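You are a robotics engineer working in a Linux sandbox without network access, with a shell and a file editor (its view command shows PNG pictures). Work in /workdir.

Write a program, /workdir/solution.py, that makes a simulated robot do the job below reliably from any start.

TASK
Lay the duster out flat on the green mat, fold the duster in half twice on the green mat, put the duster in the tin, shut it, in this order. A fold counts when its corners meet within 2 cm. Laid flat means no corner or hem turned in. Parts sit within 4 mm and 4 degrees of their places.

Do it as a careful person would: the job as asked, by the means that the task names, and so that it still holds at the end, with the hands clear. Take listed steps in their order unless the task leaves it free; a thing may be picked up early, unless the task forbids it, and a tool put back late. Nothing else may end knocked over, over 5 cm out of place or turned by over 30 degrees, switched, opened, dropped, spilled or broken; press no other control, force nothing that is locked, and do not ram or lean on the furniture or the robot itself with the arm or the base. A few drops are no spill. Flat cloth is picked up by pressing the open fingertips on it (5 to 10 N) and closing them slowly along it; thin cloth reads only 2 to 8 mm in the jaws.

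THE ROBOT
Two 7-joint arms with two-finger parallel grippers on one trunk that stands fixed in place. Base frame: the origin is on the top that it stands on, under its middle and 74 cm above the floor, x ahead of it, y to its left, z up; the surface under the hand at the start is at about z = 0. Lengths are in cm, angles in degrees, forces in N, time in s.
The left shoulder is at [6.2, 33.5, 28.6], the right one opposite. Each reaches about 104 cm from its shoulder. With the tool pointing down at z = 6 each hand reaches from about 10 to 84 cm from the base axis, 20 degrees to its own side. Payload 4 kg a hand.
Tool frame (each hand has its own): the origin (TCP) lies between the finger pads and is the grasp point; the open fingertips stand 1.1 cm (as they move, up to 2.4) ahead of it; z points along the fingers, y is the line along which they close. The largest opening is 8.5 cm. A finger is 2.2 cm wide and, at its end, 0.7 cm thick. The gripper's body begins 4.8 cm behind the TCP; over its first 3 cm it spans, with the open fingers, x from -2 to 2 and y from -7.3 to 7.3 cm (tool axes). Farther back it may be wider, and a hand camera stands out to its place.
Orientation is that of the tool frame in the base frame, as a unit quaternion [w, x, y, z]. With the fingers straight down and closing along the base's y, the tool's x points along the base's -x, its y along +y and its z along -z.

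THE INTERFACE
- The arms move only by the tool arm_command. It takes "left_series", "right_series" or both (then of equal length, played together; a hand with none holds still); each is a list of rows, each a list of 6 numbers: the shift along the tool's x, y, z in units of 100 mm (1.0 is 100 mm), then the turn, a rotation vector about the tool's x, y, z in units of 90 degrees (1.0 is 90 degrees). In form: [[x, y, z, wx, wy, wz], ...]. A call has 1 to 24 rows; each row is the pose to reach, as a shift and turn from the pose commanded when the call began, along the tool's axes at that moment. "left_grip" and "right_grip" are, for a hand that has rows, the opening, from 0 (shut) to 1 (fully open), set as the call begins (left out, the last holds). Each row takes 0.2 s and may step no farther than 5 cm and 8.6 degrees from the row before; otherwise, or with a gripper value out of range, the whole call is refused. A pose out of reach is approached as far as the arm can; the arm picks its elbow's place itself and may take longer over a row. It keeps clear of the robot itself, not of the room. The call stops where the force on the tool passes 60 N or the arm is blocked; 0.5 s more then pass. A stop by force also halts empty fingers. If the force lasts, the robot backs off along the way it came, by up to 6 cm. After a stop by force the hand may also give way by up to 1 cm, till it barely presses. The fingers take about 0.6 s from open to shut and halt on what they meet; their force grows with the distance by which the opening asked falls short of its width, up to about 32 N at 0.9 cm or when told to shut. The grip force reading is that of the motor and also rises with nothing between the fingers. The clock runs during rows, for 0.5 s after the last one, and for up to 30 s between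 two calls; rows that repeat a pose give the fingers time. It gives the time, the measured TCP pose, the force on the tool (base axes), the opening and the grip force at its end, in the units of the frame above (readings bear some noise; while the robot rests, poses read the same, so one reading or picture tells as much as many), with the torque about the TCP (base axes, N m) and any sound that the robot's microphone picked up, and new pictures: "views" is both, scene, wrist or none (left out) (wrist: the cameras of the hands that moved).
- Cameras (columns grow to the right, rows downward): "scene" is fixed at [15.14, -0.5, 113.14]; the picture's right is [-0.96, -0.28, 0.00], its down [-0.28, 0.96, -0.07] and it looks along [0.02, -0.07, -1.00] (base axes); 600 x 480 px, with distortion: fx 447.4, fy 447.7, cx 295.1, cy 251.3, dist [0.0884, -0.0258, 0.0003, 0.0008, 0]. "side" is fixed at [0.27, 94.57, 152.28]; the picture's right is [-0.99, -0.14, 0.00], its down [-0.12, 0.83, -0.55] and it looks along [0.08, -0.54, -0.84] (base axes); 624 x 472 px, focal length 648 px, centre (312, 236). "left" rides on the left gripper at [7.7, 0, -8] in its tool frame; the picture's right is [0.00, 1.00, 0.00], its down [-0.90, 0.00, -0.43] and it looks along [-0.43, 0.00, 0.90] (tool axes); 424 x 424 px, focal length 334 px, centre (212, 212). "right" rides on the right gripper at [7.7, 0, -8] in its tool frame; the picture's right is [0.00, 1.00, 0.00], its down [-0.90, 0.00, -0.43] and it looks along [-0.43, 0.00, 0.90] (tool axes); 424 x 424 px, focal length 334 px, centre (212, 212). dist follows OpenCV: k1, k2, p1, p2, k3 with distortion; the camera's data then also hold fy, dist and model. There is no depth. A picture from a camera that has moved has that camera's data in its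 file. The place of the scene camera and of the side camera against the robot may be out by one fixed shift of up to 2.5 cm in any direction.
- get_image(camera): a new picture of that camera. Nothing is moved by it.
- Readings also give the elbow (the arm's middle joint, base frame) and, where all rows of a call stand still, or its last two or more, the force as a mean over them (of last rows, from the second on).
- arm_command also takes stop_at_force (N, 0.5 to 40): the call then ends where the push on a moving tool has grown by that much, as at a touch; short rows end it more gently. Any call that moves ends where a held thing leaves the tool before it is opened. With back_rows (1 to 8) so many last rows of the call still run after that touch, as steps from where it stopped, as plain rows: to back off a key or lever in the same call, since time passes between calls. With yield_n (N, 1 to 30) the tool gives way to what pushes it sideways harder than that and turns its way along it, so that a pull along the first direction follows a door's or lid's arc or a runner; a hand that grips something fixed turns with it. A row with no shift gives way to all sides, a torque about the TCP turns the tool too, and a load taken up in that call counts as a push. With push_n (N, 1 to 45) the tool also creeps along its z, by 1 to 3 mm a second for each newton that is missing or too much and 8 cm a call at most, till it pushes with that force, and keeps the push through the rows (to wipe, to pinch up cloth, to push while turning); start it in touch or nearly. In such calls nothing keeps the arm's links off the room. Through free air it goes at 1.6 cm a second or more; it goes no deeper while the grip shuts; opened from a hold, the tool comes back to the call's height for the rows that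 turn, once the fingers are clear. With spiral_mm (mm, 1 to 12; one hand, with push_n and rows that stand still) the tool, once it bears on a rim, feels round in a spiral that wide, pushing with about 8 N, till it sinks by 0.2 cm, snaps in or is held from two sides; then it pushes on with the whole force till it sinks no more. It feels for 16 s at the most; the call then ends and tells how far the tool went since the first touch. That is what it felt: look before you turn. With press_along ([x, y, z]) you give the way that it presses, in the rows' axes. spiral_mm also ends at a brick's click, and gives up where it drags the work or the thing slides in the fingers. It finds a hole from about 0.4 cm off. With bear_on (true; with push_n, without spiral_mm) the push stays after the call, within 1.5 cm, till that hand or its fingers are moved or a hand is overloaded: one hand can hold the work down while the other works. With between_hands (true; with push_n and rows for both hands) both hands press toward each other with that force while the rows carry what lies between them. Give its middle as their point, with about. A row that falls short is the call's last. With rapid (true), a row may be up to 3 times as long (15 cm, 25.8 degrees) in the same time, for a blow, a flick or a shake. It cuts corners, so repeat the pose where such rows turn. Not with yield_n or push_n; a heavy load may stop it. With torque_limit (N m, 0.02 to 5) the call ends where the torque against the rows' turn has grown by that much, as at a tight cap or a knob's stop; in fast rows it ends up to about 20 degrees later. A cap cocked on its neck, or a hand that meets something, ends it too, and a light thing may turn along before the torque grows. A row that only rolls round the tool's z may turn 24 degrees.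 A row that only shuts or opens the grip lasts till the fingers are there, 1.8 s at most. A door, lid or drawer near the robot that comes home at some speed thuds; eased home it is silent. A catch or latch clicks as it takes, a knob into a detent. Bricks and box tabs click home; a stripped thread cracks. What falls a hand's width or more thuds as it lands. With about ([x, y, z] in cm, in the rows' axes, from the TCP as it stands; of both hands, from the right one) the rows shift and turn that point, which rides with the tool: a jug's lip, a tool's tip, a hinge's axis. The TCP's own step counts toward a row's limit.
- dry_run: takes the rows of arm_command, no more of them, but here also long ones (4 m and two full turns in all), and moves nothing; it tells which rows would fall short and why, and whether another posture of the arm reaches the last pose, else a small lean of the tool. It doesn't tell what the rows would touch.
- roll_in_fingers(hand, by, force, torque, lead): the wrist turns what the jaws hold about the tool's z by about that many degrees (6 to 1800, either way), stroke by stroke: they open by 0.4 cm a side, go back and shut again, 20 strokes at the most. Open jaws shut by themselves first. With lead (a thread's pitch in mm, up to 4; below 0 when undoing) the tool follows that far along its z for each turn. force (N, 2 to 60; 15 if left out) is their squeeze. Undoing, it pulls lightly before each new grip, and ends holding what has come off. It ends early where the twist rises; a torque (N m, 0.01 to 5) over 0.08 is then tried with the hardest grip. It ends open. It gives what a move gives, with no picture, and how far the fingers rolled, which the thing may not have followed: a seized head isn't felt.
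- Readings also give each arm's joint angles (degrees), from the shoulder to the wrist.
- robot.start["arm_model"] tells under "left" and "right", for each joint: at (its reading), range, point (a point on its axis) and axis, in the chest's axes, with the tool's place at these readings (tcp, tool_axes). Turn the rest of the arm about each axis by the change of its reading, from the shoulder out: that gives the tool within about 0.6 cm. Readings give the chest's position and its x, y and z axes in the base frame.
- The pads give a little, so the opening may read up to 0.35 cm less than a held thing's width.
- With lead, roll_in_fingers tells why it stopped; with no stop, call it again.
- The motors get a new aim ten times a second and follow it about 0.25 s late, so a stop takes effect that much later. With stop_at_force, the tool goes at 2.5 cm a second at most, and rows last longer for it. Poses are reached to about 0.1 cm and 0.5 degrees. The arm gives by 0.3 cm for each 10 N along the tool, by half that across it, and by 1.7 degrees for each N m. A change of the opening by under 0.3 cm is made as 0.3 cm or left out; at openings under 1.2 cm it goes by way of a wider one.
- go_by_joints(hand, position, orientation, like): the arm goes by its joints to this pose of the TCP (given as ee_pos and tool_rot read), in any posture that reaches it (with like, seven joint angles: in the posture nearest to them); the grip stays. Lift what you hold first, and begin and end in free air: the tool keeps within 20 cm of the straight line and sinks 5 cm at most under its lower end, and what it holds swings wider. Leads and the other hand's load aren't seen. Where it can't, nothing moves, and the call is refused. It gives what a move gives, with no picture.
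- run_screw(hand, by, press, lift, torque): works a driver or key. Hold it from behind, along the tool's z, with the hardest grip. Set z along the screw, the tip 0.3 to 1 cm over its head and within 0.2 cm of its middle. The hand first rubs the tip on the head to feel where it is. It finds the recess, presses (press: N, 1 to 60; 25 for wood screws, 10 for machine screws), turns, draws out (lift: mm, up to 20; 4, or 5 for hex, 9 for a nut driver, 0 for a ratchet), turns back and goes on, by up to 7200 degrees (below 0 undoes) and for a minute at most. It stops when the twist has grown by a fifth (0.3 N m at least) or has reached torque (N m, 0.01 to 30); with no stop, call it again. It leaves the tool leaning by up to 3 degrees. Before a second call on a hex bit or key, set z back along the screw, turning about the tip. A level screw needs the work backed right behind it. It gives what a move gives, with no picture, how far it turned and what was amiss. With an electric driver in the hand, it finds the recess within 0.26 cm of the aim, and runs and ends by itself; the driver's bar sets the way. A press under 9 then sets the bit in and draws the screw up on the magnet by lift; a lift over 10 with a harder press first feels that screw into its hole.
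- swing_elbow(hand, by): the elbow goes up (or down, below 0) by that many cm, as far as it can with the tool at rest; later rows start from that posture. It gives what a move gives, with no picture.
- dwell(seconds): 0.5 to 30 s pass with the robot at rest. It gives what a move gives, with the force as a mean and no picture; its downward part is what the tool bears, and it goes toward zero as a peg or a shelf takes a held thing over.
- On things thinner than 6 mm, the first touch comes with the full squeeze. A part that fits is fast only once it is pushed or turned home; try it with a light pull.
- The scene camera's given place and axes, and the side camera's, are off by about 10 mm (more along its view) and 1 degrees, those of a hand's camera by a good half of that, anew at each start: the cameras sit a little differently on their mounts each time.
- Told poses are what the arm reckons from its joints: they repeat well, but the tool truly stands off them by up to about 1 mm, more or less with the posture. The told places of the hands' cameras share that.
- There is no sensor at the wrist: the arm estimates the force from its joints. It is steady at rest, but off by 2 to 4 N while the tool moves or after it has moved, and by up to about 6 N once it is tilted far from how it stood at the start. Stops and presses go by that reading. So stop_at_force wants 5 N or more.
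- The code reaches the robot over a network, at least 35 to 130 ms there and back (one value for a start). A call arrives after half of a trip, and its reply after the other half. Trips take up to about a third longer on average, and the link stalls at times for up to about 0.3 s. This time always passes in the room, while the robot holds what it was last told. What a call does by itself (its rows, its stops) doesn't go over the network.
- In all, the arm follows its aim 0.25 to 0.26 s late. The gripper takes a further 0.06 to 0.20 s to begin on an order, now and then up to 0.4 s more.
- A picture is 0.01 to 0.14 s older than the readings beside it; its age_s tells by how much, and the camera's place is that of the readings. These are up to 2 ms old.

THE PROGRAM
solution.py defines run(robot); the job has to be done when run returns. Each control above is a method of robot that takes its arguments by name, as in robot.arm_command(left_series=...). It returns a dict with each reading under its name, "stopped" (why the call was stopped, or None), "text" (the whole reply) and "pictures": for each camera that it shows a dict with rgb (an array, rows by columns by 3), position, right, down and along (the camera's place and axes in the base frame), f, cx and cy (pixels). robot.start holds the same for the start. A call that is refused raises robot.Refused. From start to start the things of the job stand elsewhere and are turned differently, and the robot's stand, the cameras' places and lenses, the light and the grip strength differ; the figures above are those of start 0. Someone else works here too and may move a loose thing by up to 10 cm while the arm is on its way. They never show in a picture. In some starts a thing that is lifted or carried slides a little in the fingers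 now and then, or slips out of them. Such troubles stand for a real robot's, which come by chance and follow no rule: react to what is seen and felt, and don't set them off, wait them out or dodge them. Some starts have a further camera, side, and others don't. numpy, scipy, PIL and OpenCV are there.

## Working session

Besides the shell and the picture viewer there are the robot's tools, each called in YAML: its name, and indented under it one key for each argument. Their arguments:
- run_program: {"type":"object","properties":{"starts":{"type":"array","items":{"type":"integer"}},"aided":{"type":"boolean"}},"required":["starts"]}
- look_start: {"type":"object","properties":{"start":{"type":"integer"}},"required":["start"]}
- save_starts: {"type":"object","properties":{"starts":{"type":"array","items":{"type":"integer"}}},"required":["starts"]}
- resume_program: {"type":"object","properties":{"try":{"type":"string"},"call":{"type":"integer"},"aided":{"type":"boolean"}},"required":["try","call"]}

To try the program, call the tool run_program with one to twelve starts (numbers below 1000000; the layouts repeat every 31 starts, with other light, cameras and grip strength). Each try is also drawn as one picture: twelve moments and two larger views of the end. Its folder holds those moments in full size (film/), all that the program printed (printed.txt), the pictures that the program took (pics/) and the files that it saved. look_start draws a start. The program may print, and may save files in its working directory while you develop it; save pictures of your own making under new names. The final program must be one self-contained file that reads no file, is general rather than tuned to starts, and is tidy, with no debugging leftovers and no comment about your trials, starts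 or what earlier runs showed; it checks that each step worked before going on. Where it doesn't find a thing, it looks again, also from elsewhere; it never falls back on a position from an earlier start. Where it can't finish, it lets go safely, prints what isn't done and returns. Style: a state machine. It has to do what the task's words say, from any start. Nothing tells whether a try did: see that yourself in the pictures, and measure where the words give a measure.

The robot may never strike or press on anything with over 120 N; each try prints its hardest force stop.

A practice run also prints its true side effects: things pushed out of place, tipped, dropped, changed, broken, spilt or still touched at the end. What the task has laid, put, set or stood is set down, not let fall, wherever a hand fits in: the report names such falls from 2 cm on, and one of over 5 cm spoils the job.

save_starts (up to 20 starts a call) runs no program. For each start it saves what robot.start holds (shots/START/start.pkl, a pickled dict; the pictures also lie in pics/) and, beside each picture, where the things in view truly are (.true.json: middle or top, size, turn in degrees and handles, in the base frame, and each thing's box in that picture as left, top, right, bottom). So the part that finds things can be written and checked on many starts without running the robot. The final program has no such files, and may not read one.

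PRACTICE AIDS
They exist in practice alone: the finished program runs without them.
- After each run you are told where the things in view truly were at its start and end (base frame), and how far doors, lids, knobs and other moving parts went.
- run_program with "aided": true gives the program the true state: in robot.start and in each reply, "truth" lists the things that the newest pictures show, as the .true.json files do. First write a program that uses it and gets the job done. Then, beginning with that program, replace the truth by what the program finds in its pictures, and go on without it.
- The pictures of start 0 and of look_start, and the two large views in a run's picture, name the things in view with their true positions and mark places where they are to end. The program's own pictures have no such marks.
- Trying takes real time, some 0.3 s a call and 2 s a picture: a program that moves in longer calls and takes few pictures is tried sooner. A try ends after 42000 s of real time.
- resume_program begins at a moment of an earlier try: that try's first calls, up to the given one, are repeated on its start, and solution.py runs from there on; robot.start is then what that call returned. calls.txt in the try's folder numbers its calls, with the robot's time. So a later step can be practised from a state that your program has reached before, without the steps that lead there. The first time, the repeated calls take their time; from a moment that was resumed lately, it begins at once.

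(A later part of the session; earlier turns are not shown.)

```bash
cd /workdir; cat dev/st9.py dev/st7.py dev/spy.py dev/x3.py; cat t19.py; python3 t19.py 044
```

```text
STARTS=[int(s) for s in '155 157 158 160 161 162 163 165 167 169 173 181'.split()]
def idx(): return STARTS.index(startno()) if startno() in STARTS else startno()%12
LIMIT.update(t=900,real=3700)
_begin=begin
def begin(robot):
    global AT_PACKET,FLIP_ASIDE
    AT_PACKET=AT_PACKET._replace(push=[10.,15.][idx()//2%2])
    FLIP_ASIDE=[8.0,9.0][idx()%2]
    return _begin(robot)
_take_packet=take_packet
def take_packet(hands,outline,packet):
    note('>> S%d'%(idx()//2%2)); return _take_packet(hands,outline,packet)
watch(None,'straighten_strip',True)
_p2=Arms.play
def play2(self,rows,*a,**k):
    if LIMIT.get('look')==2 and VIEWS and not a and 'views' not in k and list(rows)==['right'] and rows['right'][-1][2]<8 and 'push_n' not in k: k['views']='wrist'
    return _p2(self,rows,*a,**k)
Arms.play=play2
def looking(name,level):
    f=getattr(Job,name)
    def g(self):
        LIMIT['look']=level; note('>> V aside',FLIP_ASIDE,'layers',FLIP_SHORT)
        try: return f(self)
        finally: LIMIT['look']=0
    setattr(Job,name,g)
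looking('fold_twice',2); looking('stow',1)
_so=Job.start_over
def start_over(self):
    print('START OVER')
    if self.arms.reading['time']>450: raise Enough
    return _so(self)
Job.start_over=start_over
if os.environ.get('V')=='2':
    def run(robot):
        job=begin(robot); job.find_things(); job.make_room(); job.scene.duster=np.array([24,15.]); job.fold_twice(); job.scene.duster=np.array([24,22.])
        job.robot._r.poly=Rect((24.7,22),0,14.2).corners(); job.put_back(); job.stow()

STARTS=[int(s) for s in '125 126 128 129 135 139 140 141 143 144 145 146'.split()]
def idx(): return STARTS.index(startno()) if startno() in STARTS else startno()%12
LIMIT.update(t=900,real=3700)
_begin=begin
def begin(robot):
    global AT_PACKET,AT_CREASE,RAISE_ASIDE,RAISE_PATH,LOWER_PATH
    AT_PACKET=AT_PACKET._replace(opening=[5.2,6.2][idx()%2])
    v=idx()%3
    if v==1:
        AT_CREASE=AT_CREASE._replace(depth=.8,opening=3.2); RAISE_ASIDE=1.3
        RAISE_PATH=((2.3,1.4,2.5,.3),(2.8,1.7,4.1,.65),(3.5,2.2,5.5,1)); LOWER_PATH=((2.8,1.8,4.4,1),(2.3,1.4,2.6,1))
    if v==2:
        RAISE_ASIDE=.3
        RAISE_PATH=((2.8,.6,2.5,.3),(3.2,1.2,4.3,.65),(3.7,1.8,6.,1)); LOWER_PATH=((3.2,1.2,4.6,1),(2.7,.6,2.6,1))
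    return _begin(robot)
_take_packet=take_packet
def take_packet(hands,outline,packet):
    note('>> S%d'%(idx()%2)); return _take_packet(hands,outline,packet)
watch(None,'straighten_strip',True)
_p2=Arms.play
def play2(self,rows,*a,**k):
    if LIMIT.get('look')==2 and VIEWS and not a and 'views' not in k and list(rows)==['right'] and rows['right'][-1][2]<8 and 'push_n' not in k: k['views']='wrist'
    return _p2(self,rows,*a,**k)
Arms.play=play2
def looking(name,level):
    f=getattr(Job,name)
    def g(self):
        LIMIT['look']=level; note('>> V aside',RAISE_ASIDE,'layers',AT_CREASE.opening)
        try: return f(self)
        finally: LIMIT['look']=0
    setattr(Job,name,g)
looking('fold_twice',2); looking('stow',1)
_so=Job.start_over
def start_over(self):
    print('START OVER')
    if self.arms.reading['time']>450: raise Enough
    return _so(self)
Job.start_over=start_over
if os.environ.get('V')=='2':
    def run(robot):
        job=begin(robot); job.find_things(); job.make_room(); job.scene.duster=np.array([24,15.]); job.fold_twice(); job.scene.duster=np.array([24,22.])
        job.robot._r.poly=Rect((24.7,22),0,14.2).corners(); job.put_back(); job.stow()


import pickle as _pk, time as _tm
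class Spy:
    def __init__(s,r):
        s._r=r; s.start=r.start; s.Refused=r.Refused; s.n=0; s.t0=_tm.time(); s.f=open('log.txt','w'); s.truth={}; s._keep(r.start)
    def note(s,*a): s.f.write(' '.join(map(str,a))+'\n'); s.f.flush()
    def _keep(s,r):
        for t in r.get('truth',[]) or []: s.truth[t['name']]=t if 'centre' in t else s.truth.get(t['name'],t)
        if r.get('pictures'):
            d=dict(r); d['pictures']={c:dict(p,rgb=cv2.imencode('.png',p['rgb'])[1]) for c,p in r['pictures'].items()}
            _pk.dump(d,open(f'r{s.n:03d}.pkl','wb'))
            for t in r.get('truth',[]) or []:
                if t['name'][:3]=='tin' and 'centre' in t: s.note('    B',t['name'],t['centre'],t['yaw'],t['tilt'])
                if t['name']=='duster': s.note('    T',t['own_corners'],'top',t['top_z'],'open',t['lies_open'],{k:v for k,v in t.items() if k not in('name','own_corners','top_z','lies_open','corners','box','centre')} or '')
    def __getattr__(s,name):
        def f(**k):
            s.n+=1
            try: r=getattr(s._r,name)(**k)
            except s.Refused as e: s.note(s.n,name,'REFUSED',e); raise
            o={a:b for a,b in k.items() if not a.endswith('series') and a not in('press_along','orientation','like') and b!='none'}
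            s.note(s.n,name[:4],f"t={r.get('time')} real={_tm.time()-s.t0:.0f}",o,(r.get('stopped') or '')[:110], r['text'][:300] if name=='dry_run' else [l for l in r['text'].split('\n') if 'reach' in l or not l.startswith(('time','left','right','chest')) and 'stopped' not in l] or '')
            for h in HANDS:
                if (h+'_series' in k or k.get('hand')==h) and h+'_ee_pos' in r:
                    s.note('   ',h[0],r[h+'_ee_pos'],'F',r[h+'_wrist_force'],*(('M',r[h+'_wrist_torque']) if 'push_n' in k else ()),'w',r[h+'_grip_width'],r[h+'_finger_force'],'q',[round(x) for x in r[h+'_joint angles']],'e',[round(x) for x in r[h+'_elbow']])
            s._keep(r)
            return r
        return f

import os, sys, traceback, builtins
ROBOT=None; VIEWS=not os.environ.get('V')
def startno(): return int(os.getcwd().split('start')[-1])
def note(*a): ROBOT.note(*a)
def print(*a): builtins.print(*a); note('PRINT',*a)
def fmt(v):
    if isinstance(v,Rect): return f'R({v.centre.round(2).tolist()} {v.yaw:.1f} {v.size.round(1).tolist()} t{v.top:.1f})'
    if isinstance(v,Tip): return f'Tip({v.place.round(1).tolist()} {v.inward:.0f} q{v.quality:.2f})'
    if isinstance(v,Outline): return f'Outline(a{v.area/784:.3f} open{v.open.mean() if len(v.open) else 0:.2f} {fmt(v.tips)})'
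    if isinstance(v,Pair): return f'Pair(c{v.cost:.1f} along{v.along:.0f} {fmt(v.tips)} {fmt(v.poses)})'
    if isinstance(v,np.ndarray): return str(v.round(1).tolist())
    if isinstance(v,(list,tuple)): return '['+' '.join(fmt(x) for x in v)+']'
    if isinstance(v,dict): return '{'+' '.join(f'{k}:{fmt(x)}' for k,x in v.items())+'}'
    if isinstance(v,(float,np.floating)): return f'{v:.2f}'
    if isinstance(v,(str,int,bool,np.bool_,type(None))): return str(v)
    return '.'
def watch(owner,name,before=False):
    f=globals()[name] if owner is None else getattr(owner,name)
    def g(*a,**k):
        if before: note('>>',name,fmt([x for x in a if not isinstance(x,Outline)]))
        r=f(*a,**k)
        if not before: note('==',name,fmt([x for x in a if not isinstance(x,Outline)]),'->',fmt(r))
        return r
    if owner is None: globals()[name]=g
    else: setattr(owner,name,staticmethod(g) if isinstance(owner.__dict__[name],staticmethod) else g)
_play=Arms.play
def play(self,rows,*a,**k):
    m=self.margin(rows)
    if len(m)>6 or m.min()<1: self.robot.note('  margin',m.min().round(1),'at',m.argmin(),'of',len(m),{h:np.round(r[-1]).tolist() for h,r in rows.items()})
    if m.min()<0.5 and os.environ.get('V'):
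        for i in range(len(m)):
            if m[i]<0.5: builtins.print(self.robot.n+1,i,m[i].round(1),[(h[0],rows[h][i].round().astype(int).tolist(),float(clearance(h,rows[h][i],self.boxes).round(1)[0]),int(joint_margin(h,rows[h][i])[0])) for h in rows])
    if (len(rows)==2 or LIMIT.get('look') and self.holds(next(iter(rows)))) and not a and 'views' not in k and 'push_n' not in k and VIEWS: k['views']='both'
    return _play(self,rows,*a,**k)
Arms.play=play
def dump(job,state):
    sc=job.scene
    _pk.dump(dict(state=state,gains=job.eyes.gains,fixes=job.eyes.fixes,shut=job.arms.shut,duster=sc.duster,
        rects={k:getattr(sc,k) and vars(getattr(sc,k)) for k in('mat','tin','lid')},
        home=job.tin_home and vars(job.tin_home),job={k:v for k,v in vars(job).items() if isinstance(v,(int,bool))}),open(f'state{job.robot.n:03d}.pk','wb'))
def load(job,path):
    d=_pk.load(open(path,'rb')); sc=job.scene
    job.eyes.gains,job.eyes.fixes,job.arms.shut,sc.duster=d['gains'],d['fixes'],d['shut'],d['duster']
    for k,v in d['rects'].items(): setattr(sc,k,v and Rect(**v))
    vars(job).update(d['job']); job.tin_home=d['home'] and Rect(**d['home']); sc.mind(sc.tin,sc.lid); dump(job,d['state']); return d['state']
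class Enough(BaseException): pass
LIMIT=dict(t=900,real=4500)
def staged(name):
    f=getattr(Job,name)
    def g(self):
        if self.arms.reading['time']-self.robot.start['time']>LIMIT['t'] or _tm.time()-self.robot.t0>LIMIT['real']: raise Enough
        note('STATE',name,'after call',self.robot.n,'t',self.arms.reading['time']); dump(self,name)
        if os.environ.get('V'): builtins.print('STATE',name,self.robot.n,self.arms.reading['time'])
        return f(self)
    setattr(Job,name,g)
for _n in LEFT_TO_DO: staged(_n)
for _o,_n in ((Outline,'misfit'),(Outline,'flaws'),(Outline,'differs'),(Scene,'follow'),(Scene,'find_duster'),(Spreader,'plan_lay'),(Hands,'hover'),(Arms,'pinch'),
              (None,'free_place'),(None,'lies_in_tin'),(None,'put_lid_on'),(Scene,'find_knob'),(None,'knob_in'),(None,'resting_place')): watch(_o,_n)
for _o,_n in ((Spreader,'drag'),(Spreader,'lay'),(Spreader,'tug'),(Spreader,'smooth'),(Spreader,'place'),(Spreader,'trail'),(Pair,'take'),(Pair,'stretch'),(Pair,'release'),(Hands,'take'),(Hands,'scoop'),(None,'move_tin'),(None,'take_lid_off'),(Job,'let_go')): watch(_o,_n,True)
def begin(robot):
    global ROBOT
    ROBOT=Spy(robot); return Job(ROBOT)
def guarded(f,*a):
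    try: f(*a)
    except Enough: print('ENOUGH')
    except Exception: print(traceback.format_exc())
def run(robot): guarded(begin(robot).run)
# corner offsets (against the mean of the two lowest layers) per stage
import sys,glob,re,ast,numpy as np
np.set_printoptions(precision=1,suppress=True,floatmode='fixed',sign=' ')
for d in sorted(glob.glob(f'runs/{sys.argv[1]}_start*'),key=lambda s:int(s.split('start')[-1])):
    st=None; out=[]; order=None; pend=False; S=''; yaw=None
    for l in open(d+'/log.txt'):
        if l.startswith('STATE'): st=l.split()[1]; pend=True
        if l.startswith('>> V aside') and not S: S=l.split()[3]+'/'+l.split()[5]
        if l.startswith('>> S'): S+=' '+l[3:].strip()
        if l.startswith('    B tin ['): tin=np.array(ast.literal_eval(l[l.index('['):l.index(']')+1])); ty=float(l.split(']')[1].split()[0])
        if l.startswith('    T'):
            T=np.array(ast.literal_eval(l[6:l.index(' top')]))
            if st=='fold_once' and order is None and T[:,0].max()>25: pass
            if st=='spread' or (st=='fold_once' and False): F=T
            if pend and st=='fold_twice':
                near=np.argsort(T[:,1])[:2]; far=np.argsort(T[:,1])[2:]
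                o=[near[np.argmin(T[near,2])],near[np.argmax(T[near,2])],far[np.argmax(T[far,2])],far[np.argmin(T[far,2])]]
                order=o; out.append('f1 '+str((T[o[1]]-T[o[0]])[:2])+str((T[o[2]]-T[o[3]])[:2])); pend=False
            if pend and st in('check_folds','check_tin') and order:
                pend=False; P=T[order]; D=np.linalg.norm(P[:,None]-P,axis=-1).max(); R=P-P[3]
                if st=='check_tin':
                    c=P[:,:2].mean(0)-tin[:2]; a=np.degrees(np.arctan2(c[1],c[0]))-135; a=ty+90*round((a-ty)/90); a=np.radians(a)
                    R[:,:2]=R[:,:2]@np.array([[np.cos(a),-np.sin(a)],[np.sin(a),np.cos(a)]]); b=(P[3,:2]-tin[:2])@np.array([[np.cos(a),-np.sin(a)],[np.sin(a),np.cos(a)]])
                out.append(f'{st[6:9]} {D:.1f} '+''.join(str(r[:2]) for r in R[:3])+(f' z{R[:3,2].max():.1f}' if st!='check_tin' else ' at'+str(b)))
    print(d[14:].ljust(3),S.ljust(12),' | '.join(out))
155 8.0/4.8 S0   f1 [ 0.3 -0.4][-1.5  0.5] | fol 2.2 [-1.4  0.0][-1.8  1.2][-1.5  0.6] z1.5 | tin 1.4 [-0.7 -0.7][-0.4  0.6][-0.8  0.4] at[-5.9  7.3]
157 9.0/4.8 S0   f1 [ 0.1  0.1][-0.3 -0.6] | fol 1.2 [-0.5 -0.7][-0.1  0.4][ 0.0 -0.5] z0.9 | tin 2.6 [ 0.6  0.3][ 0.9  1.0][-0.5 -1.1] at[-8.4  5.5]
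158 8.0/4.8 S1   f1 [-0.1 -0.3][ 0.1 -0.3] | fol 1.3 [ 0.5 -0.9][ 0.6  0.3][-0.1 -0.3] z1.0 | tin 1.5 [ 0.3 -1.1][ 0.9  0.3][-0.3 -0.1] at[-7.1  7.5]
160 9.0/4.8 S1   f1 [ 0.0  0.0][-0.1 -0.2] | fol 0.4 [-0.1  0.0][-0.1  0.0][ 0.0 -0.3] z0.3 | tin 0.5 [ 0.2  0.1][ 0.2  0.1][-0.1  0.1] at[-6.9  7.5]
161 8.0/4.8 S0   f1 [ 0.2 -0.3][-1.4  1.1] | fol 2.3 [-0.9  1.3][-0.9  2.1][-1.3  1.1] z0.8 | tin 3.3 [ 0.2  1.4][ 0.1  1.7][-2.2 -0.6] at[-6.2  4.9]
162 9.0/4.8 S0   f1 [ 0.2 -0.1][ 0.0  0.0] | fol 2.1 [ 0.0 -0.9][ 1.9  0.1][-0.1 -0.4] z0.3 | tin 2.1 [-0.4 -2.0][ 0.9 -0.5][-0.2 -0.0] at[-7.0  5.9]
163 8.0/4.8 S1   f1 [ 0.1 -0.1][ 0.1 -0.3] | fol 1.4 [ 0.5 -0.4][ 0.3  0.1][ 0.1 -0.5] z1.2 | tin 1.3 [ 0.2 -0.9][ 0.1 -0.5][ 0.0 -0.4] at[-6.9  6.9] | tin 1.3 [ 0.2 -0.9][ 0.1 -0.5][ 0.0 -0.4] at[-6.9  6.9]
165 9.0/4.8 S1   f1 [ 0.0  0.2][ 0.0 -0.1] | fol 1.1 [ 0.1 -0.4][ 0.4  0.4][ 0.2 -0.3] z1.0 | tin 1.3 [ 0.5 -0.8][ 1.0  0.4][ 0.2  0.2] at[-8.3  6.8] | tin 1.3 [ 0.4 -0.9][ 1.0  0.3][ 0.1  0.1] at[-8.3  6.8]
167 8.0/4.8 S0   f1 [ 0.4 -0.4][-0.1 -0.5] | fol 3.3 [ 0.8 -1.0][ 2.4  0.6][-0.3 -1.2] z0.9 | tin 2.6 [ 1.4 -1.7][ 2.6 -0.1][ 0.3 -1.3] at[-7.2  6.6]
169 9.0/4.8 S0   f1 [ 0.2  0.1][-0.2 -0.2] | fol 1.4 [-0.3 -0.1][ 0.1  0.7][ 0.0 -0.4] z1.1 | tin 2.9 [ 0.4  0.4][ 0.9  1.3][-0.9 -0.8] at[-7.2  5.0]
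173 8.0/4.8 S1   f1 [ 0.2 -0.2][ 0.1 -0.2] | fol 1.7 [ 0.4 -0.3][ 0.4  0.6][ 0.0 -0.3] z1.6 | tin 2.5 [-0.8 -1.2][-0.7 -1.1][-1.4 -2.1] at[-7.3  5.9]
181 9.0/4.8 S1   f1 [-0.2 -0.5][ 0.2 -0.6] | fol 4.0 [ 1.3 -1.0][ 3.5  0.5][-0.1 -1.1] z0.9 | tin 3.4 [-0.1 -2.2][ 1.5 -0.8][-1.5 -2.5] at[-6.1  7.3]
```

```bash
cd /workdir; python3 t19.py 043; python3 t19.py 041; cat c.py | head -40; cat tr.py
```

```text
125              
126 10.0/28      f1 [ 0.0  0.0][ 1.8  1.6]
128 9.0/0        f1 [ 0.1  0.0][-0.2 -0.1]
129 9.0/28       f1 [ 0.2 -0.3][ 0.0 -0.3]
135 10.0/28      f1 [ 0.0 -0.4][ 0.1 -0.6]
139 9.0/0        f1 [ 0.0  0.1][ 0.2  0.2]
140 9.0/28       f1 [ 0.1 -0.2][ 0.1 -0.1]
141 10.0/28      f1 [ 0.4 -0.3][ 0.0 -0.3]
143 9.0/0        f1 [ 2.9  0.1][ 2.2 -0.4]
144 9.0/28       f1 [ 0.2 -0.2][ 0.0 -0.2]
145 10.0/28      f1 [ 0.2  0.0][ 0.0 -0.1]
146              
1                
2                
4                
5                
11               
17               
19               
21               
128              
143              
144              
146              
# c.py cols size run n[cam] ... : crop of the scene picture round the duster (or raw wrist with l/r/w)
import sys;from ld import *
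cols,H=int(sys.argv[1]),int(sys.argv[2]);ims=[];C=dict(l='left',r='right',s='scene',d='side')
for a in sys.argv[3:]:
    if '_' in a: run=a;continue
    n=int(a.rstrip('lrsdw')); d=ld(run,n); P=d['pictures']
    for c in a.lstrip('0123456789') or 's':
        name=C.get(c) or [k for k in P if k in('left','right')][0]
        if name not in P: ims.append(np.zeros((H,H,3),np.uint8)); continue
        p=P[name]; im=p['rgb'][:,:,::-1]
        if c in 'sd':
            t=[t for t in d['truth'] if t['name']=='duster']; x=np.array(t[0]['centre'] if t else [24,15,0])-p['position']; v=np.array([p['right'],p['down'],p['along']])@x
            u=(int(p['cx']+p['f']*v[0]/v[2]),int(p['cy']+p['f']*v[1]/v[2])); im=cv2.getRectSubPix(np.ascontiguousarray(im),(150,150),u)
        im=np.uint8(255*(cv2.resize(im,(H,H),interpolation=cv2.INTER_AREA if H<im.shape[0] else cv2.INTER_CUBIC)/255.)**.8)
        cv2.putText(im,f'{run[:3]}.{run[9:]} {n}{c}',(3,14),0,.5,(0,0,255),1);ims.append(im)
while len(ims)%cols: ims.append(0*ims[0])
cv2.imwrite('/workdir/m.png',np.vstack([np.hstack(ims[i:i+cols]) for i in range(0,len(ims),cols)]))
# tr.py STATE run... : corner track from a state on
import sys,re
for run in sys.argv[2:]:
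    print(run); on=False; last=None; hand=''
    for l in open(f'runs/{run}/log.txt'):
        if l.startswith('STATE'): 
            if on: print('  ',l.strip())
            on=l.split()[1] in sys.argv[1].split(',')
        m=re.match(r'(\d+) \w+ t=',l)
        if m: n=m[1]; hand=''
        if re.match(r'    [lr] \[',l): hand+=' '+l.strip()[0]+re.search(r'\[.*?\]',l)[0].replace(',','')+' w'+l.split(' w ')[1].split()[0]
        if on and l.startswith('    T'):
            t=l.strip()[2:].replace(',','').split(' open')[0]
            if t!=last: print('  ',n,t,hand)
            last=t
        if on and l.startswith(('== pinch','PRINT','>> V','>> S')): print('  ',l.strip()[:3],l.strip()[-22:])
```

```bash
cd /workdir; python3 tr.py fold_twice 044_start162 044_start167 044_start181 044_start160 044_start165 | cut -c1-200; python3 t19.py 042
```

```text
044_start162
   133 [[17.7 1.3 0.8] [17.9 1.2 1.2] [17.5 28.8 1.0] [17.5 28.8 0.4]] top 1.7  r[25.11 10.04 37.87] w8.47
   145 [[18.3 1.2 0.9] [18.8 0.7 1.2] [17.6 28.2 1.0] [17.5 28.6 0.4]] top 1.9  l[30.71 3.58 2.89] w0.72
   146 [[19.1 0.9 0.6] [20.3 0.6 1.4] [17.6 28.2 1.0] [17.5 28.5 0.4]] top 3.6  l[30.79 3.86 3.33] w0.25
   ==  60 7.50 90.81] -> True
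   147 [[18.9 1.1 1.4] [22.6 1.5 2.0] [17.6 28.2 1.0] [17.5 28.6 0.4]] top 7.6  l[30.05 6.47 7.86] w0.25
   148 [[18.9 1.1 1.4] [22.6 1.5 1.9] [17.6 28.2 1.0] [17.5 28.6 0.4]] top 7.5  r[25.37 0.32 4.79] w6.99
   150 [[18.4 1.9 3.3] [21.8 2.4 4.5] [17.6 28.1 1.1] [17.6 28.5 0.4]] top 4.5  l[30.9 5.26 4.42] w0.25 r[22.82 5.89 4.86] w6.99
   151 [[18.6 2.1 3.4] [22.0 2.7 4.6] [17.6 28.1 1.1] [17.6 28.5 0.4]] top 4.6  r[23.14 4.85 4.24] w4.48
   152 [[18.5 2.1 3.7] [21.9 2.4 4.6] [17.6 28.1 1.0] [17.6 28.5 0.4]] top 4.6  r[23.03 3.89 3.82] w2.49
   153 [[18.5 2.1 3.7] [21.9 2.6 4.8] [17.6 28.1 1.0] [17.6 28.5 0.4]] top 4.8  l[30.9 5.29 4.43] w2.43
   155 [[18.6 2.2 3.4] [22.0 2.9 4.6] [17.6 28.1 1.0] [17.6 28.5 0.4]] top 4.6  r[23.15 3.46 3.26] w1.2
   156 [[18.5 2.2 3.4] [22.0 2.2 4.0] [17.6 28.1 1.1] [17.6 28.5 0.4]] top 4.0  r[23.13 3.16 2.95] w0.25
   161 [[18.1 24.9 5.4] [21.6 25.0 5.6] [17.6 28.1 0.9] [17.6 28.5 0.4]] top 5.6  r[22.73 24.67 4.34] w0.25
   162 [[17.9 26.9 3.8] [20.4 26.6 4.7] [17.5 28.2 0.8] [17.6 28.5 0.4]] top 4.7  r[22.78 24.62 4.29] w3.44
   STATE check_folds after call 163 t 348.9
044_start167
   177 [[17.6 29.1 0.7] [17.8 1.4 0.6] [18.2 1.0 1.6] [17.5 28.6 0.8]] top 1.8  r[25.01 9.81 37.8] w8.52
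   189 [[17.6 29.0 0.7] [18.4 1.2 0.5] [20.6 0.3 1.6] [17.2 27.8 0.7]] top 2.4  l[30.59 3.61 2.87] w0.2
   190 [[17.6 29.0 0.6] [18.9 1.2 0.5] [20.9 0.4 1.6] [17.2 27.8 0.7]] top 3.0  l[30.65 3.67 3.45] w0.2
   ==  60 7.50 90.35] -> True
   191 [[17.6 29.0 0.6] [18.8 1.2 0.4] [20.4 2.1 5.9] [17.2 27.8 0.7]] top 7.5  l[29.84 6.28 7.83] w0.2
   192 [[17.6 29.0 0.6] [18.8 1.2 0.4] [20.4 2.1 5.8] [17.2 27.8 0.7]] top 7.4  r[25.09 0.14 4.82] w7.04
   193 [[17.6 29.0 0.6] [18.8 1.2 0.5] [19.5 3.3 6.2] [17.2 27.8 0.7]] top 7.4  r[25.19 5.11 4.8] w7.04
   194 [[17.7 28.9 0.7] [18.7 1.4 1.8] [20.9 2.0 4.8] [17.4 27.6 0.7]] top 4.8  l[30.74 5.06 4.35] w0.2 r[23.68 5.82 4.78] w7.04
   195 [[17.7 28.9 0.7] [18.8 1.4 2.0] [20.9 1.8 4.8] [17.4 27.6 0.7]] top 4.8  r[23.92 4.61 4.41] w4.52
   196 [[17.7 28.9 0.7] [18.8 1.4 1.9] [20.7 2.0 4.8] [17.4 27.6 0.7]] top 4.8  r[23.83 3.83 3.76] w2.52
   197 [[17.7 28.9 0.7] [18.8 1.4 1.9] [20.4 1.5 4.1] [17.4 27.7 0.7]] top 4.5  l[30.71 5.08 4.37] w2.4
   199 [[17.7 28.9 0.7] [18.8 1.4 1.8] [20.4 1.3 3.9] [17.4 27.7 0.7]] top 4.5  r[23.91 3.22 3.21] w1.24
   200 [[17.7 28.9 0.7] [18.9 1.4 2.0] [20.4 2.2 4.7] [17.4 27.7 0.7]] top 4.7  r[23.88 2.99 3.03] w0.24
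   205 [[17.7 28.9 0.7] [18.4 25.3 4.7] [20.4 26.0 5.6] [17.4 27.7 0.7]] top 5.6  r[23.84 24.94 4.23] w0.24
   206 [[17.7 28.9 0.7] [18.4 27.2 3.0] [20.4 28.0 4.3] [17.4 27.7 0.7]] top 4.7  r[23.83 24.83 4.19] w3.44
   STATE check_folds after call 207 t 443.0
044_start181
   150 [[17.9 29.1 0.5] [17.9 1.6 0.3] [17.7 1.1 0.5] [18.1 28.5 1.7]] top 1.8  r[25.24 9.95 37.83] w8.53
   162 [[17.8 29.1 0.6] [19.2 1.5 0.3] [20.3 0.5 0.6] [17.7 27.9 1.6]] top 2.5  l[30.66 4.07 2.83] w0.24
   163 [[17.8 29.1 0.6] [19.3 1.5 0.3] [20.4 0.5 0.6] [17.7 27.9 1.6]] top 2.9  l[30.77 4.1 3.25] w0.24
   ==  60 7.50 89.46] -> True
   164 [[17.8 29.0 0.6] [19.4 1.4 0.3] [23.3 1.6 1.9] [17.7 27.8 1.6]] top 7.6  l[30.05 6.33 7.93] w0.24
   165 [[17.8 29.0 0.6] [19.4 1.4 0.3] [23.3 1.6 1.8] [17.7 27.8 1.6]] top 7.6  r[25.26 0.28 4.82] w7.0
   167 [[17.8 28.7 0.7] [19.1 1.7 2.2] [21.6 2.2 4.2] [17.8 27.6 1.6]] top 4.3  l[30.88 5.09 4.4] w0.24 r[22.9 5.93 4.92] w7.0
   168 [[17.8 28.7 0.7] [19.3 1.6 2.2] [21.7 2.3 4.2] [17.8 27.6 1.6]] top 4.3  r[23.01 4.81 4.29] w4.52
   169 [[17.8 28.7 0.7] [19.3 1.6 2.2] [21.7 2.2 4.2] [17.8 27.6 1.6]] top 4.3  r[23.09 3.95 3.71] w2.52
   170 [[17.8 28.7 0.7] [19.3 1.6 2.2] [21.8 2.2 4.2] [17.8 27.6 1.6]] top 4.3  l[30.88 5.12 4.42] w2.45
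   172 [[17.8 28.7 0.7] [19.2 1.7 2.4] [21.8 2.1 4.3] [17.8 27.6 1.6]] top 4.3  r[23.1 3.45 3.4] w1.19
   173 [[17.8 28.8 0.7] [19.2 1.7 2.3] [21.8 2.1 4.1] [17.8 27.6 1.6]] top 4.2  r[23.05 3.19 2.91] w0.24
   178 [[17.8 28.8 0.6] [19.3 23.9 5.2] [22.0 25.2 5.6] [17.7 27.7 1.2]] top 5.6  r[23.31 24.75 4.14] w0.24
   179 [[17.8 28.8 0.6] [19.2 26.7 3.7] [21.9 26.6 5.0] [17.7 27.7 1.2]] top 5.0  r[23.31 24.74 4.14] w3.43
   STATE check_folds after call 180 t 363.3
044_start160
   143 [[17.7 1.5 1.1] [17.8 1.0 1.1] [17.3 28.7 1.1] [17.4 28.9 0.3]] top 1.7  r[25.07 9.85 37.82] w8.53
   155 [[19.1 0.9 0.8] [19.0 0.6 1.3] [17.4 28.2 1.1] [17.4 28.7 0.3]] top 1.9  l[30.73 3.88 2.96] w0.31
   156 [[19.1 0.9 0.8] [18.9 0.6 1.3] [17.4 28.2 1.1] [17.4 28.7 0.3]] top 2.2  l[30.73 3.88 3.3] w0.31
   ==  60 7.50 90.78] -> True
   157 [[19.0 1.5 2.3] [20.0 0.9 2.4] [17.4 28.2 1.1] [17.4 28.7 0.3]] top 7.0  l[29.87 6.37 7.86] w0.27
   158 [[19.0 1.5 2.2] [20.0 0.9 2.3] [17.4 28.2 1.1] [17.4 28.7 0.3]] top 7.0  r[25.27 0.22 4.91] w7.04
   160 [[18.4 1.8 2.5] [18.6 1.3 3.0] [17.6 28.2 1.1] [17.6 28.6 0.3]] top 3.8  l[30.75 5.12 4.46] w0.27 r[22.76 5.88 4.8] w7.04
   161 [[18.4 1.8 2.6] [18.5 1.4 3.1] [17.6 28.2 1.1] [17.6 28.6 0.3]] top 3.8  r[22.89 4.62 4.28] w4.52
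   162 [[18.4 1.9 2.8] [18.4 1.6 3.3] [17.6 28.2 1.1] [17.6 28.6 0.3]] top 3.8  r[22.9 3.83 3.82] w2.52
   163 [[18.3 2.0 2.7] [18.3 1.6 3.3] [17.6 28.2 1.1] [17.6 28.6 0.3]] top 4.1  l[30.74 5.12 4.49] w2.41
   165 [[18.4 1.8 2.7] [18.4 1.4 3.2] [17.6 28.2 1.1] [17.6 28.6 0.3]] top 4.0  r[23.03 3.28 3.32] w1.22
   166 [[18.4 2.2 3.0] [18.2 1.8 3.7] [17.6 28.2 1.1] [17.6 28.6 0.3]] top 4.0  r[22.97 3.04 2.94] w0.24
   171 [[18.0 24.6 5.0] [18.2 26.3 5.0] [17.5 28.3 0.6] [17.5 28.7 0.3]] top 5.3  r[22.64 24.55 4.18] w0.24
   172 [[18.0 26.8 3.6] [18.2 27.4 4.0] [17.5 28.3 0.6] [17.6 28.6 0.3]] top 4.4  r[22.62 24.54 4.18] w3.43
   STATE check_folds after call 173 t 381.1
044_start165
   146 [[17.6 1.2 0.3] [17.6 1.4 0.6] [17.6 28.8 1.0] [17.6 28.9 0.9]] top 1.7  r[25.08 9.95 37.83] w8.49
   158 [[18.2 1.1 0.3] [18.5 0.8 0.4] [17.8 28.1 1.0] [17.7 28.6 0.8]] top 1.8  l[30.47 3.38 2.82] w0.81
   159 [[18.3 1.0 0.3] [18.6 0.8 0.4] [17.8 28.1 1.0] [17.7 28.6 0.8]] top 2.3  l[30.48 3.54 3.28] w0.64
   ==  60 7.50 90.29] -> True
   160 [[18.9 0.9 0.3] [20.9 1.1 1.4] [17.8 28.1 1.0] [17.7 28.6 0.8]] top 7.0  l[29.92 6.42 7.76] w0.28
   163 [[18.6 0.9 1.2] [19.9 1.2 2.4] [17.9 28.1 1.0] [17.8 28.5 0.7]] top 3.9  l[30.8 5.12 4.39] w0.28 r[22.83 5.82 4.86] w6.99
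   164 [[18.5 1.0 1.5] [19.2 1.0 2.2] [17.9 28.1 1.0] [17.8 28.5 0.7]] top 4.0  r[22.82 4.7 4.32] w4.49
   165 [[18.6 1.0 1.4] [19.3 0.9 2.0] [17.9 28.1 1.0] [17.8 28.5 0.7]] top 4.0  r[22.9 3.86 3.68] w2.53
   166 [[18.5 1.0 1.5] [19.0 0.9 1.9] [17.9 28.1 1.0] [17.8 28.5 0.7]] top 4.1  l[30.79 5.12 4.41] w2.37
   168 [[18.6 1.0 1.4] [19.1 0.9 1.9] [17.9 28.1 1.0] [17.8 28.5 0.7]] top 4.2  r[23.01 3.36 3.3] w1.2
   169 [[18.3 1.5 2.5] [18.3 1.9 3.6] [17.9 28.1 1.0] [17.8 28.5 0.7]] top 4.1  r[22.93 3.03 3.03] w0.23
   174 [[17.9 24.9 4.9] [18.2 25.2 5.4] [17.9 28.3 0.9] [17.8 28.5 0.7]] top 5.6  r[22.93 24.64 4.13] w0.23
   175 [[18.2 26.2 4.5] [18.6 26.6 4.8] [17.9 28.3 0.8] [17.8 28.5 0.7]] top 4.8  r[22.92 24.63 4.12] w3.45
   STATE check_folds after call 176 t 395.2
125 0.9/3.6      f1 [-0.3  1.3][-0.6 -1.7]
126 1.3/3.2 S1   f1 [ 0.2 -0.3][-0.2 -0.3] | fol 1.6 [-0.6 -0.4][ 0.4  0.8][ 0.0 -0.6] z0.3 | tin 3.2 [-1.0  1.9][-0.2  3.2][-0.6  1.4] at[-6.0  1.5]
128 0.3/3.6 S0   f1 [ 0.1 -0.4][ 0.0 -0.5] | fol 2.5 [-1.4  0.0][ 0.1  1.7][-0.2 -0.8] z0.4 | tin 3.9 [-2.0 -1.0][-1.0  0.7][-2.2 -3.0] at[-6.3  5.3]
129 0.9/3.6 S1   f1 [ 0.3 -0.1][ 0.1 -0.3] | fol 2.2 [ 0.2  1.0][ 0.4  1.9][ 0.1 -0.3] z0.2 | tin 2.5 [ 0.0  1.0][ 0.5  2.2][-0.1 -0.2] at[-7.5  4.2] | tin 2.5 [ 0.0  1.0][ 0.5  2.2][-0.1 -0.2] at[-7.5  4.2]
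135 1.3/3.2 S0   f1 [ 0.0  0.3][ 0.3 -0.4] | fol 2.4 [-0.2  0.2][ 0.8  1.5][-0.1 -0.7] z0.3 | tin 2.5 [-0.4  0.8][ 0.5  2.2][-0.2 -0.1] at[-6.7  4.5]
139 0.3/3.6      f1 [ 0.6 -0.3][-0.5  1.1]
140 0.9/3.6 S0   f1 [ 0.4 -0.4][-0.2 -0.6] | fol 3.1 [-0.1  0.8][ 0.5  2.2][-0.2 -0.8] z0.2 | tin 5.1 [-1.5 -2.4][-1.1 -1.0][-2.3 -4.5] at[-6.6  7.3]
141 1.3/3.2 S1   f1 [ 0.1 -0.1][ 0.0 -0.3] | fol 1.8 [-0.4  0.5][ 0.6  1.3][-0.1 -0.4] z0.4 | tin 3.0 [-0.4  0.9][ 0.9  2.4][-0.3 -0.4] at[-6.6  5.3]
143 0.3/3.6 S0   f1 [ 0.3 -0.2][-0.2 -0.1] | fol 1.7 [-1.0  0.7][-0.6  1.4][-0.1 -0.2] z0.8 | tin 2.3 [-0.6  0.6][-0.1  1.9][-0.4 -0.4] at[-6.7  5.4]
144 0.9/3.6 S1   f1 [ 0.2 -0.2][ 0.0 -0.2] | fol 2.3 [ 0.0  1.2][ 0.4  2.0][ 0.1 -0.3] z0.2 | tin 2.2 [-0.0  1.2][ 0.1  2.0][-0.3 -0.3] at[-7.3  4.8] | tin 2.2 [-0.0  1.2][ 0.1  2.0][-0.3 -0.3] at[-7.3  4.8] | tin 2.2 [-0.0  1.2][ 0.1  2.0][-0.3 -0.3] at[-7.3  4.8] | tin 2.1 [-0.1  1.2][ 0.0  1.8][-0.3 -0.3] at[-7.3  4.8]
145 1.3/3.2 S0   f1 [ 0.1 -0.2][-0.1 -0.4] | fol 2.2 [-0.5  0.0][ 0.6  1.3][-0.1 -0.7] z1.2 | tin 1.9 [-1.1 -0.4][-0.2  1.2][-0.3 -0.5] at[-7.4  5.1]
146 0.3/3.6 S1   f1 [ 0.1 -0.2][-0.1  0.3] | fol 1.2 [-0.4  0.1][ 0.1  0.9][-0.1 -0.1] z1.0
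```

```bash
cd /workdir; grep -n "^14[0-9] \|^    l" runs/044_start162/log.txt | sed -n '/:140 /,/:148 /p' | cut -c1-170; ls runs/044_start162/r1[345]*.pkl | xargs -n1 basename | tr '\n' ' '; python3 c.py 5 380 044_start162 137w 145w 146w 147w 148w 044_start181 154w 162w 163w 164w 165w 044_start160 147w 155w 156w 157w 158w 2>&1 | tail -2
```

```text
501:140 arm_ t=298.9 real=1424 {'left_grip': np.float64(0.33725490196078434), 'push_n': 8.6}  
502:    l [30.65, 2.54, 2.67] F [0.0, -3.1, 7.4] M [-0.02, -0.11, -0.15] w 2.89 0.8 q [28, 45, -35, 114, 43, 39, -93] e [32, 20, 59]
503:141 arm_ t=300.1 real=1434 {'left_grip': np.float64(0.25098039215686274), 'push_n': 8.6}  
504:    l [30.67, 2.99, 2.76] F [0.4, -2.4, 6.5] M [0.06, -0.02, -0.13] w 1.81 2.0 q [28, 44, -35, 114, 43, 39, -92] e [32, 20, 59]
505:142 arm_ t=301.2 real=1446 {'left_grip': np.float64(0.16470588235294117), 'push_n': 8.6}  
506:    l [30.67, 3.16, 2.79] F [0.9, -4.5, 7.3] M [-0.01, -0.06, -0.19] w 1.27 4.0 q [28, 44, -35, 115, 43, 38, -93] e [32, 20, 59]
507:143 arm_ t=302.4 real=1461 {'left_grip': 0.058823529411764705, 'push_n': 5.1}  
508:    l [30.67, 3.51, 2.86] F [0.2, -4.1, 5.8] M [-0.18, -0.08, -0.28] w 0.76 25.1 q [27, 44, -35, 115, 43, 38, -92] e [32, 20, 59]
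509:144 arm_ t=303.5 real=1475 {'left_grip': 0.0, 'push_n': 4.1}  
510:    l [30.71, 3.58, 2.89] F [-1.0, -3.3, 5.6] M [-0.21, -0.07, -0.31] w 0.72 23.6 q [27, 44, -35, 115, 43, 38, -92] e [32, 20, 59]
511:145 arm_ t=304.3 real=1486 {'views': 'both'}  
512:    l [30.71, 3.58, 2.89] F [-0.9, -3.3, 5.7] w 0.72 23.9 q [27, 44, -35, 115, 43, 38, -92] e [32, 20, 59]
516:146 arm_ t=305.8 real=1503 {'views': 'both'}  
517:    l [30.79, 3.86, 3.33] F [1.5, -0.2, 1.8] w 0.25 44.6 q [27, 43, -36, 115, 42, 39, -92] e [32, 21, 60]
523:147 arm_ t=309.4 real=1541 {'views': 'both'}  
524:    l [30.05, 6.47, 7.86] F [1.2, -1.3, 2.1] w 0.25 45.4 q [-26, 60, -67, 129, 47, 23, -43] e [38, 50, 50]
529:148 arm_ t=314.7 real=1587 {'views': 'wrist', 'stop_at_force': 15}  
r133.pkl r136.pkl r145.pkl r146.pkl r147.pkl r148.pkl r149.pkl r150.pkl r151.pkl r152.pkl r153.pkl r155.pkl r156.pkl                   ~~~~^^^^^^^^^^^^^^^^^^^^^^^^^^^^^^^^^^^^^^^^^^
FileNotFoundError: [Errno 2] No such file or directory: '/workdir/runs/044_start162/r137.pkl'
```

```bash
cd /workdir; python3 c.py 5 380 044_start162 136w 145w 146w 147w 148w 044_start181 153w 162w 163w 164w 165w 044_start160 146w 155w 156w 157w 158w 2>&1 | tail -2
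```

```text
(no output)
```

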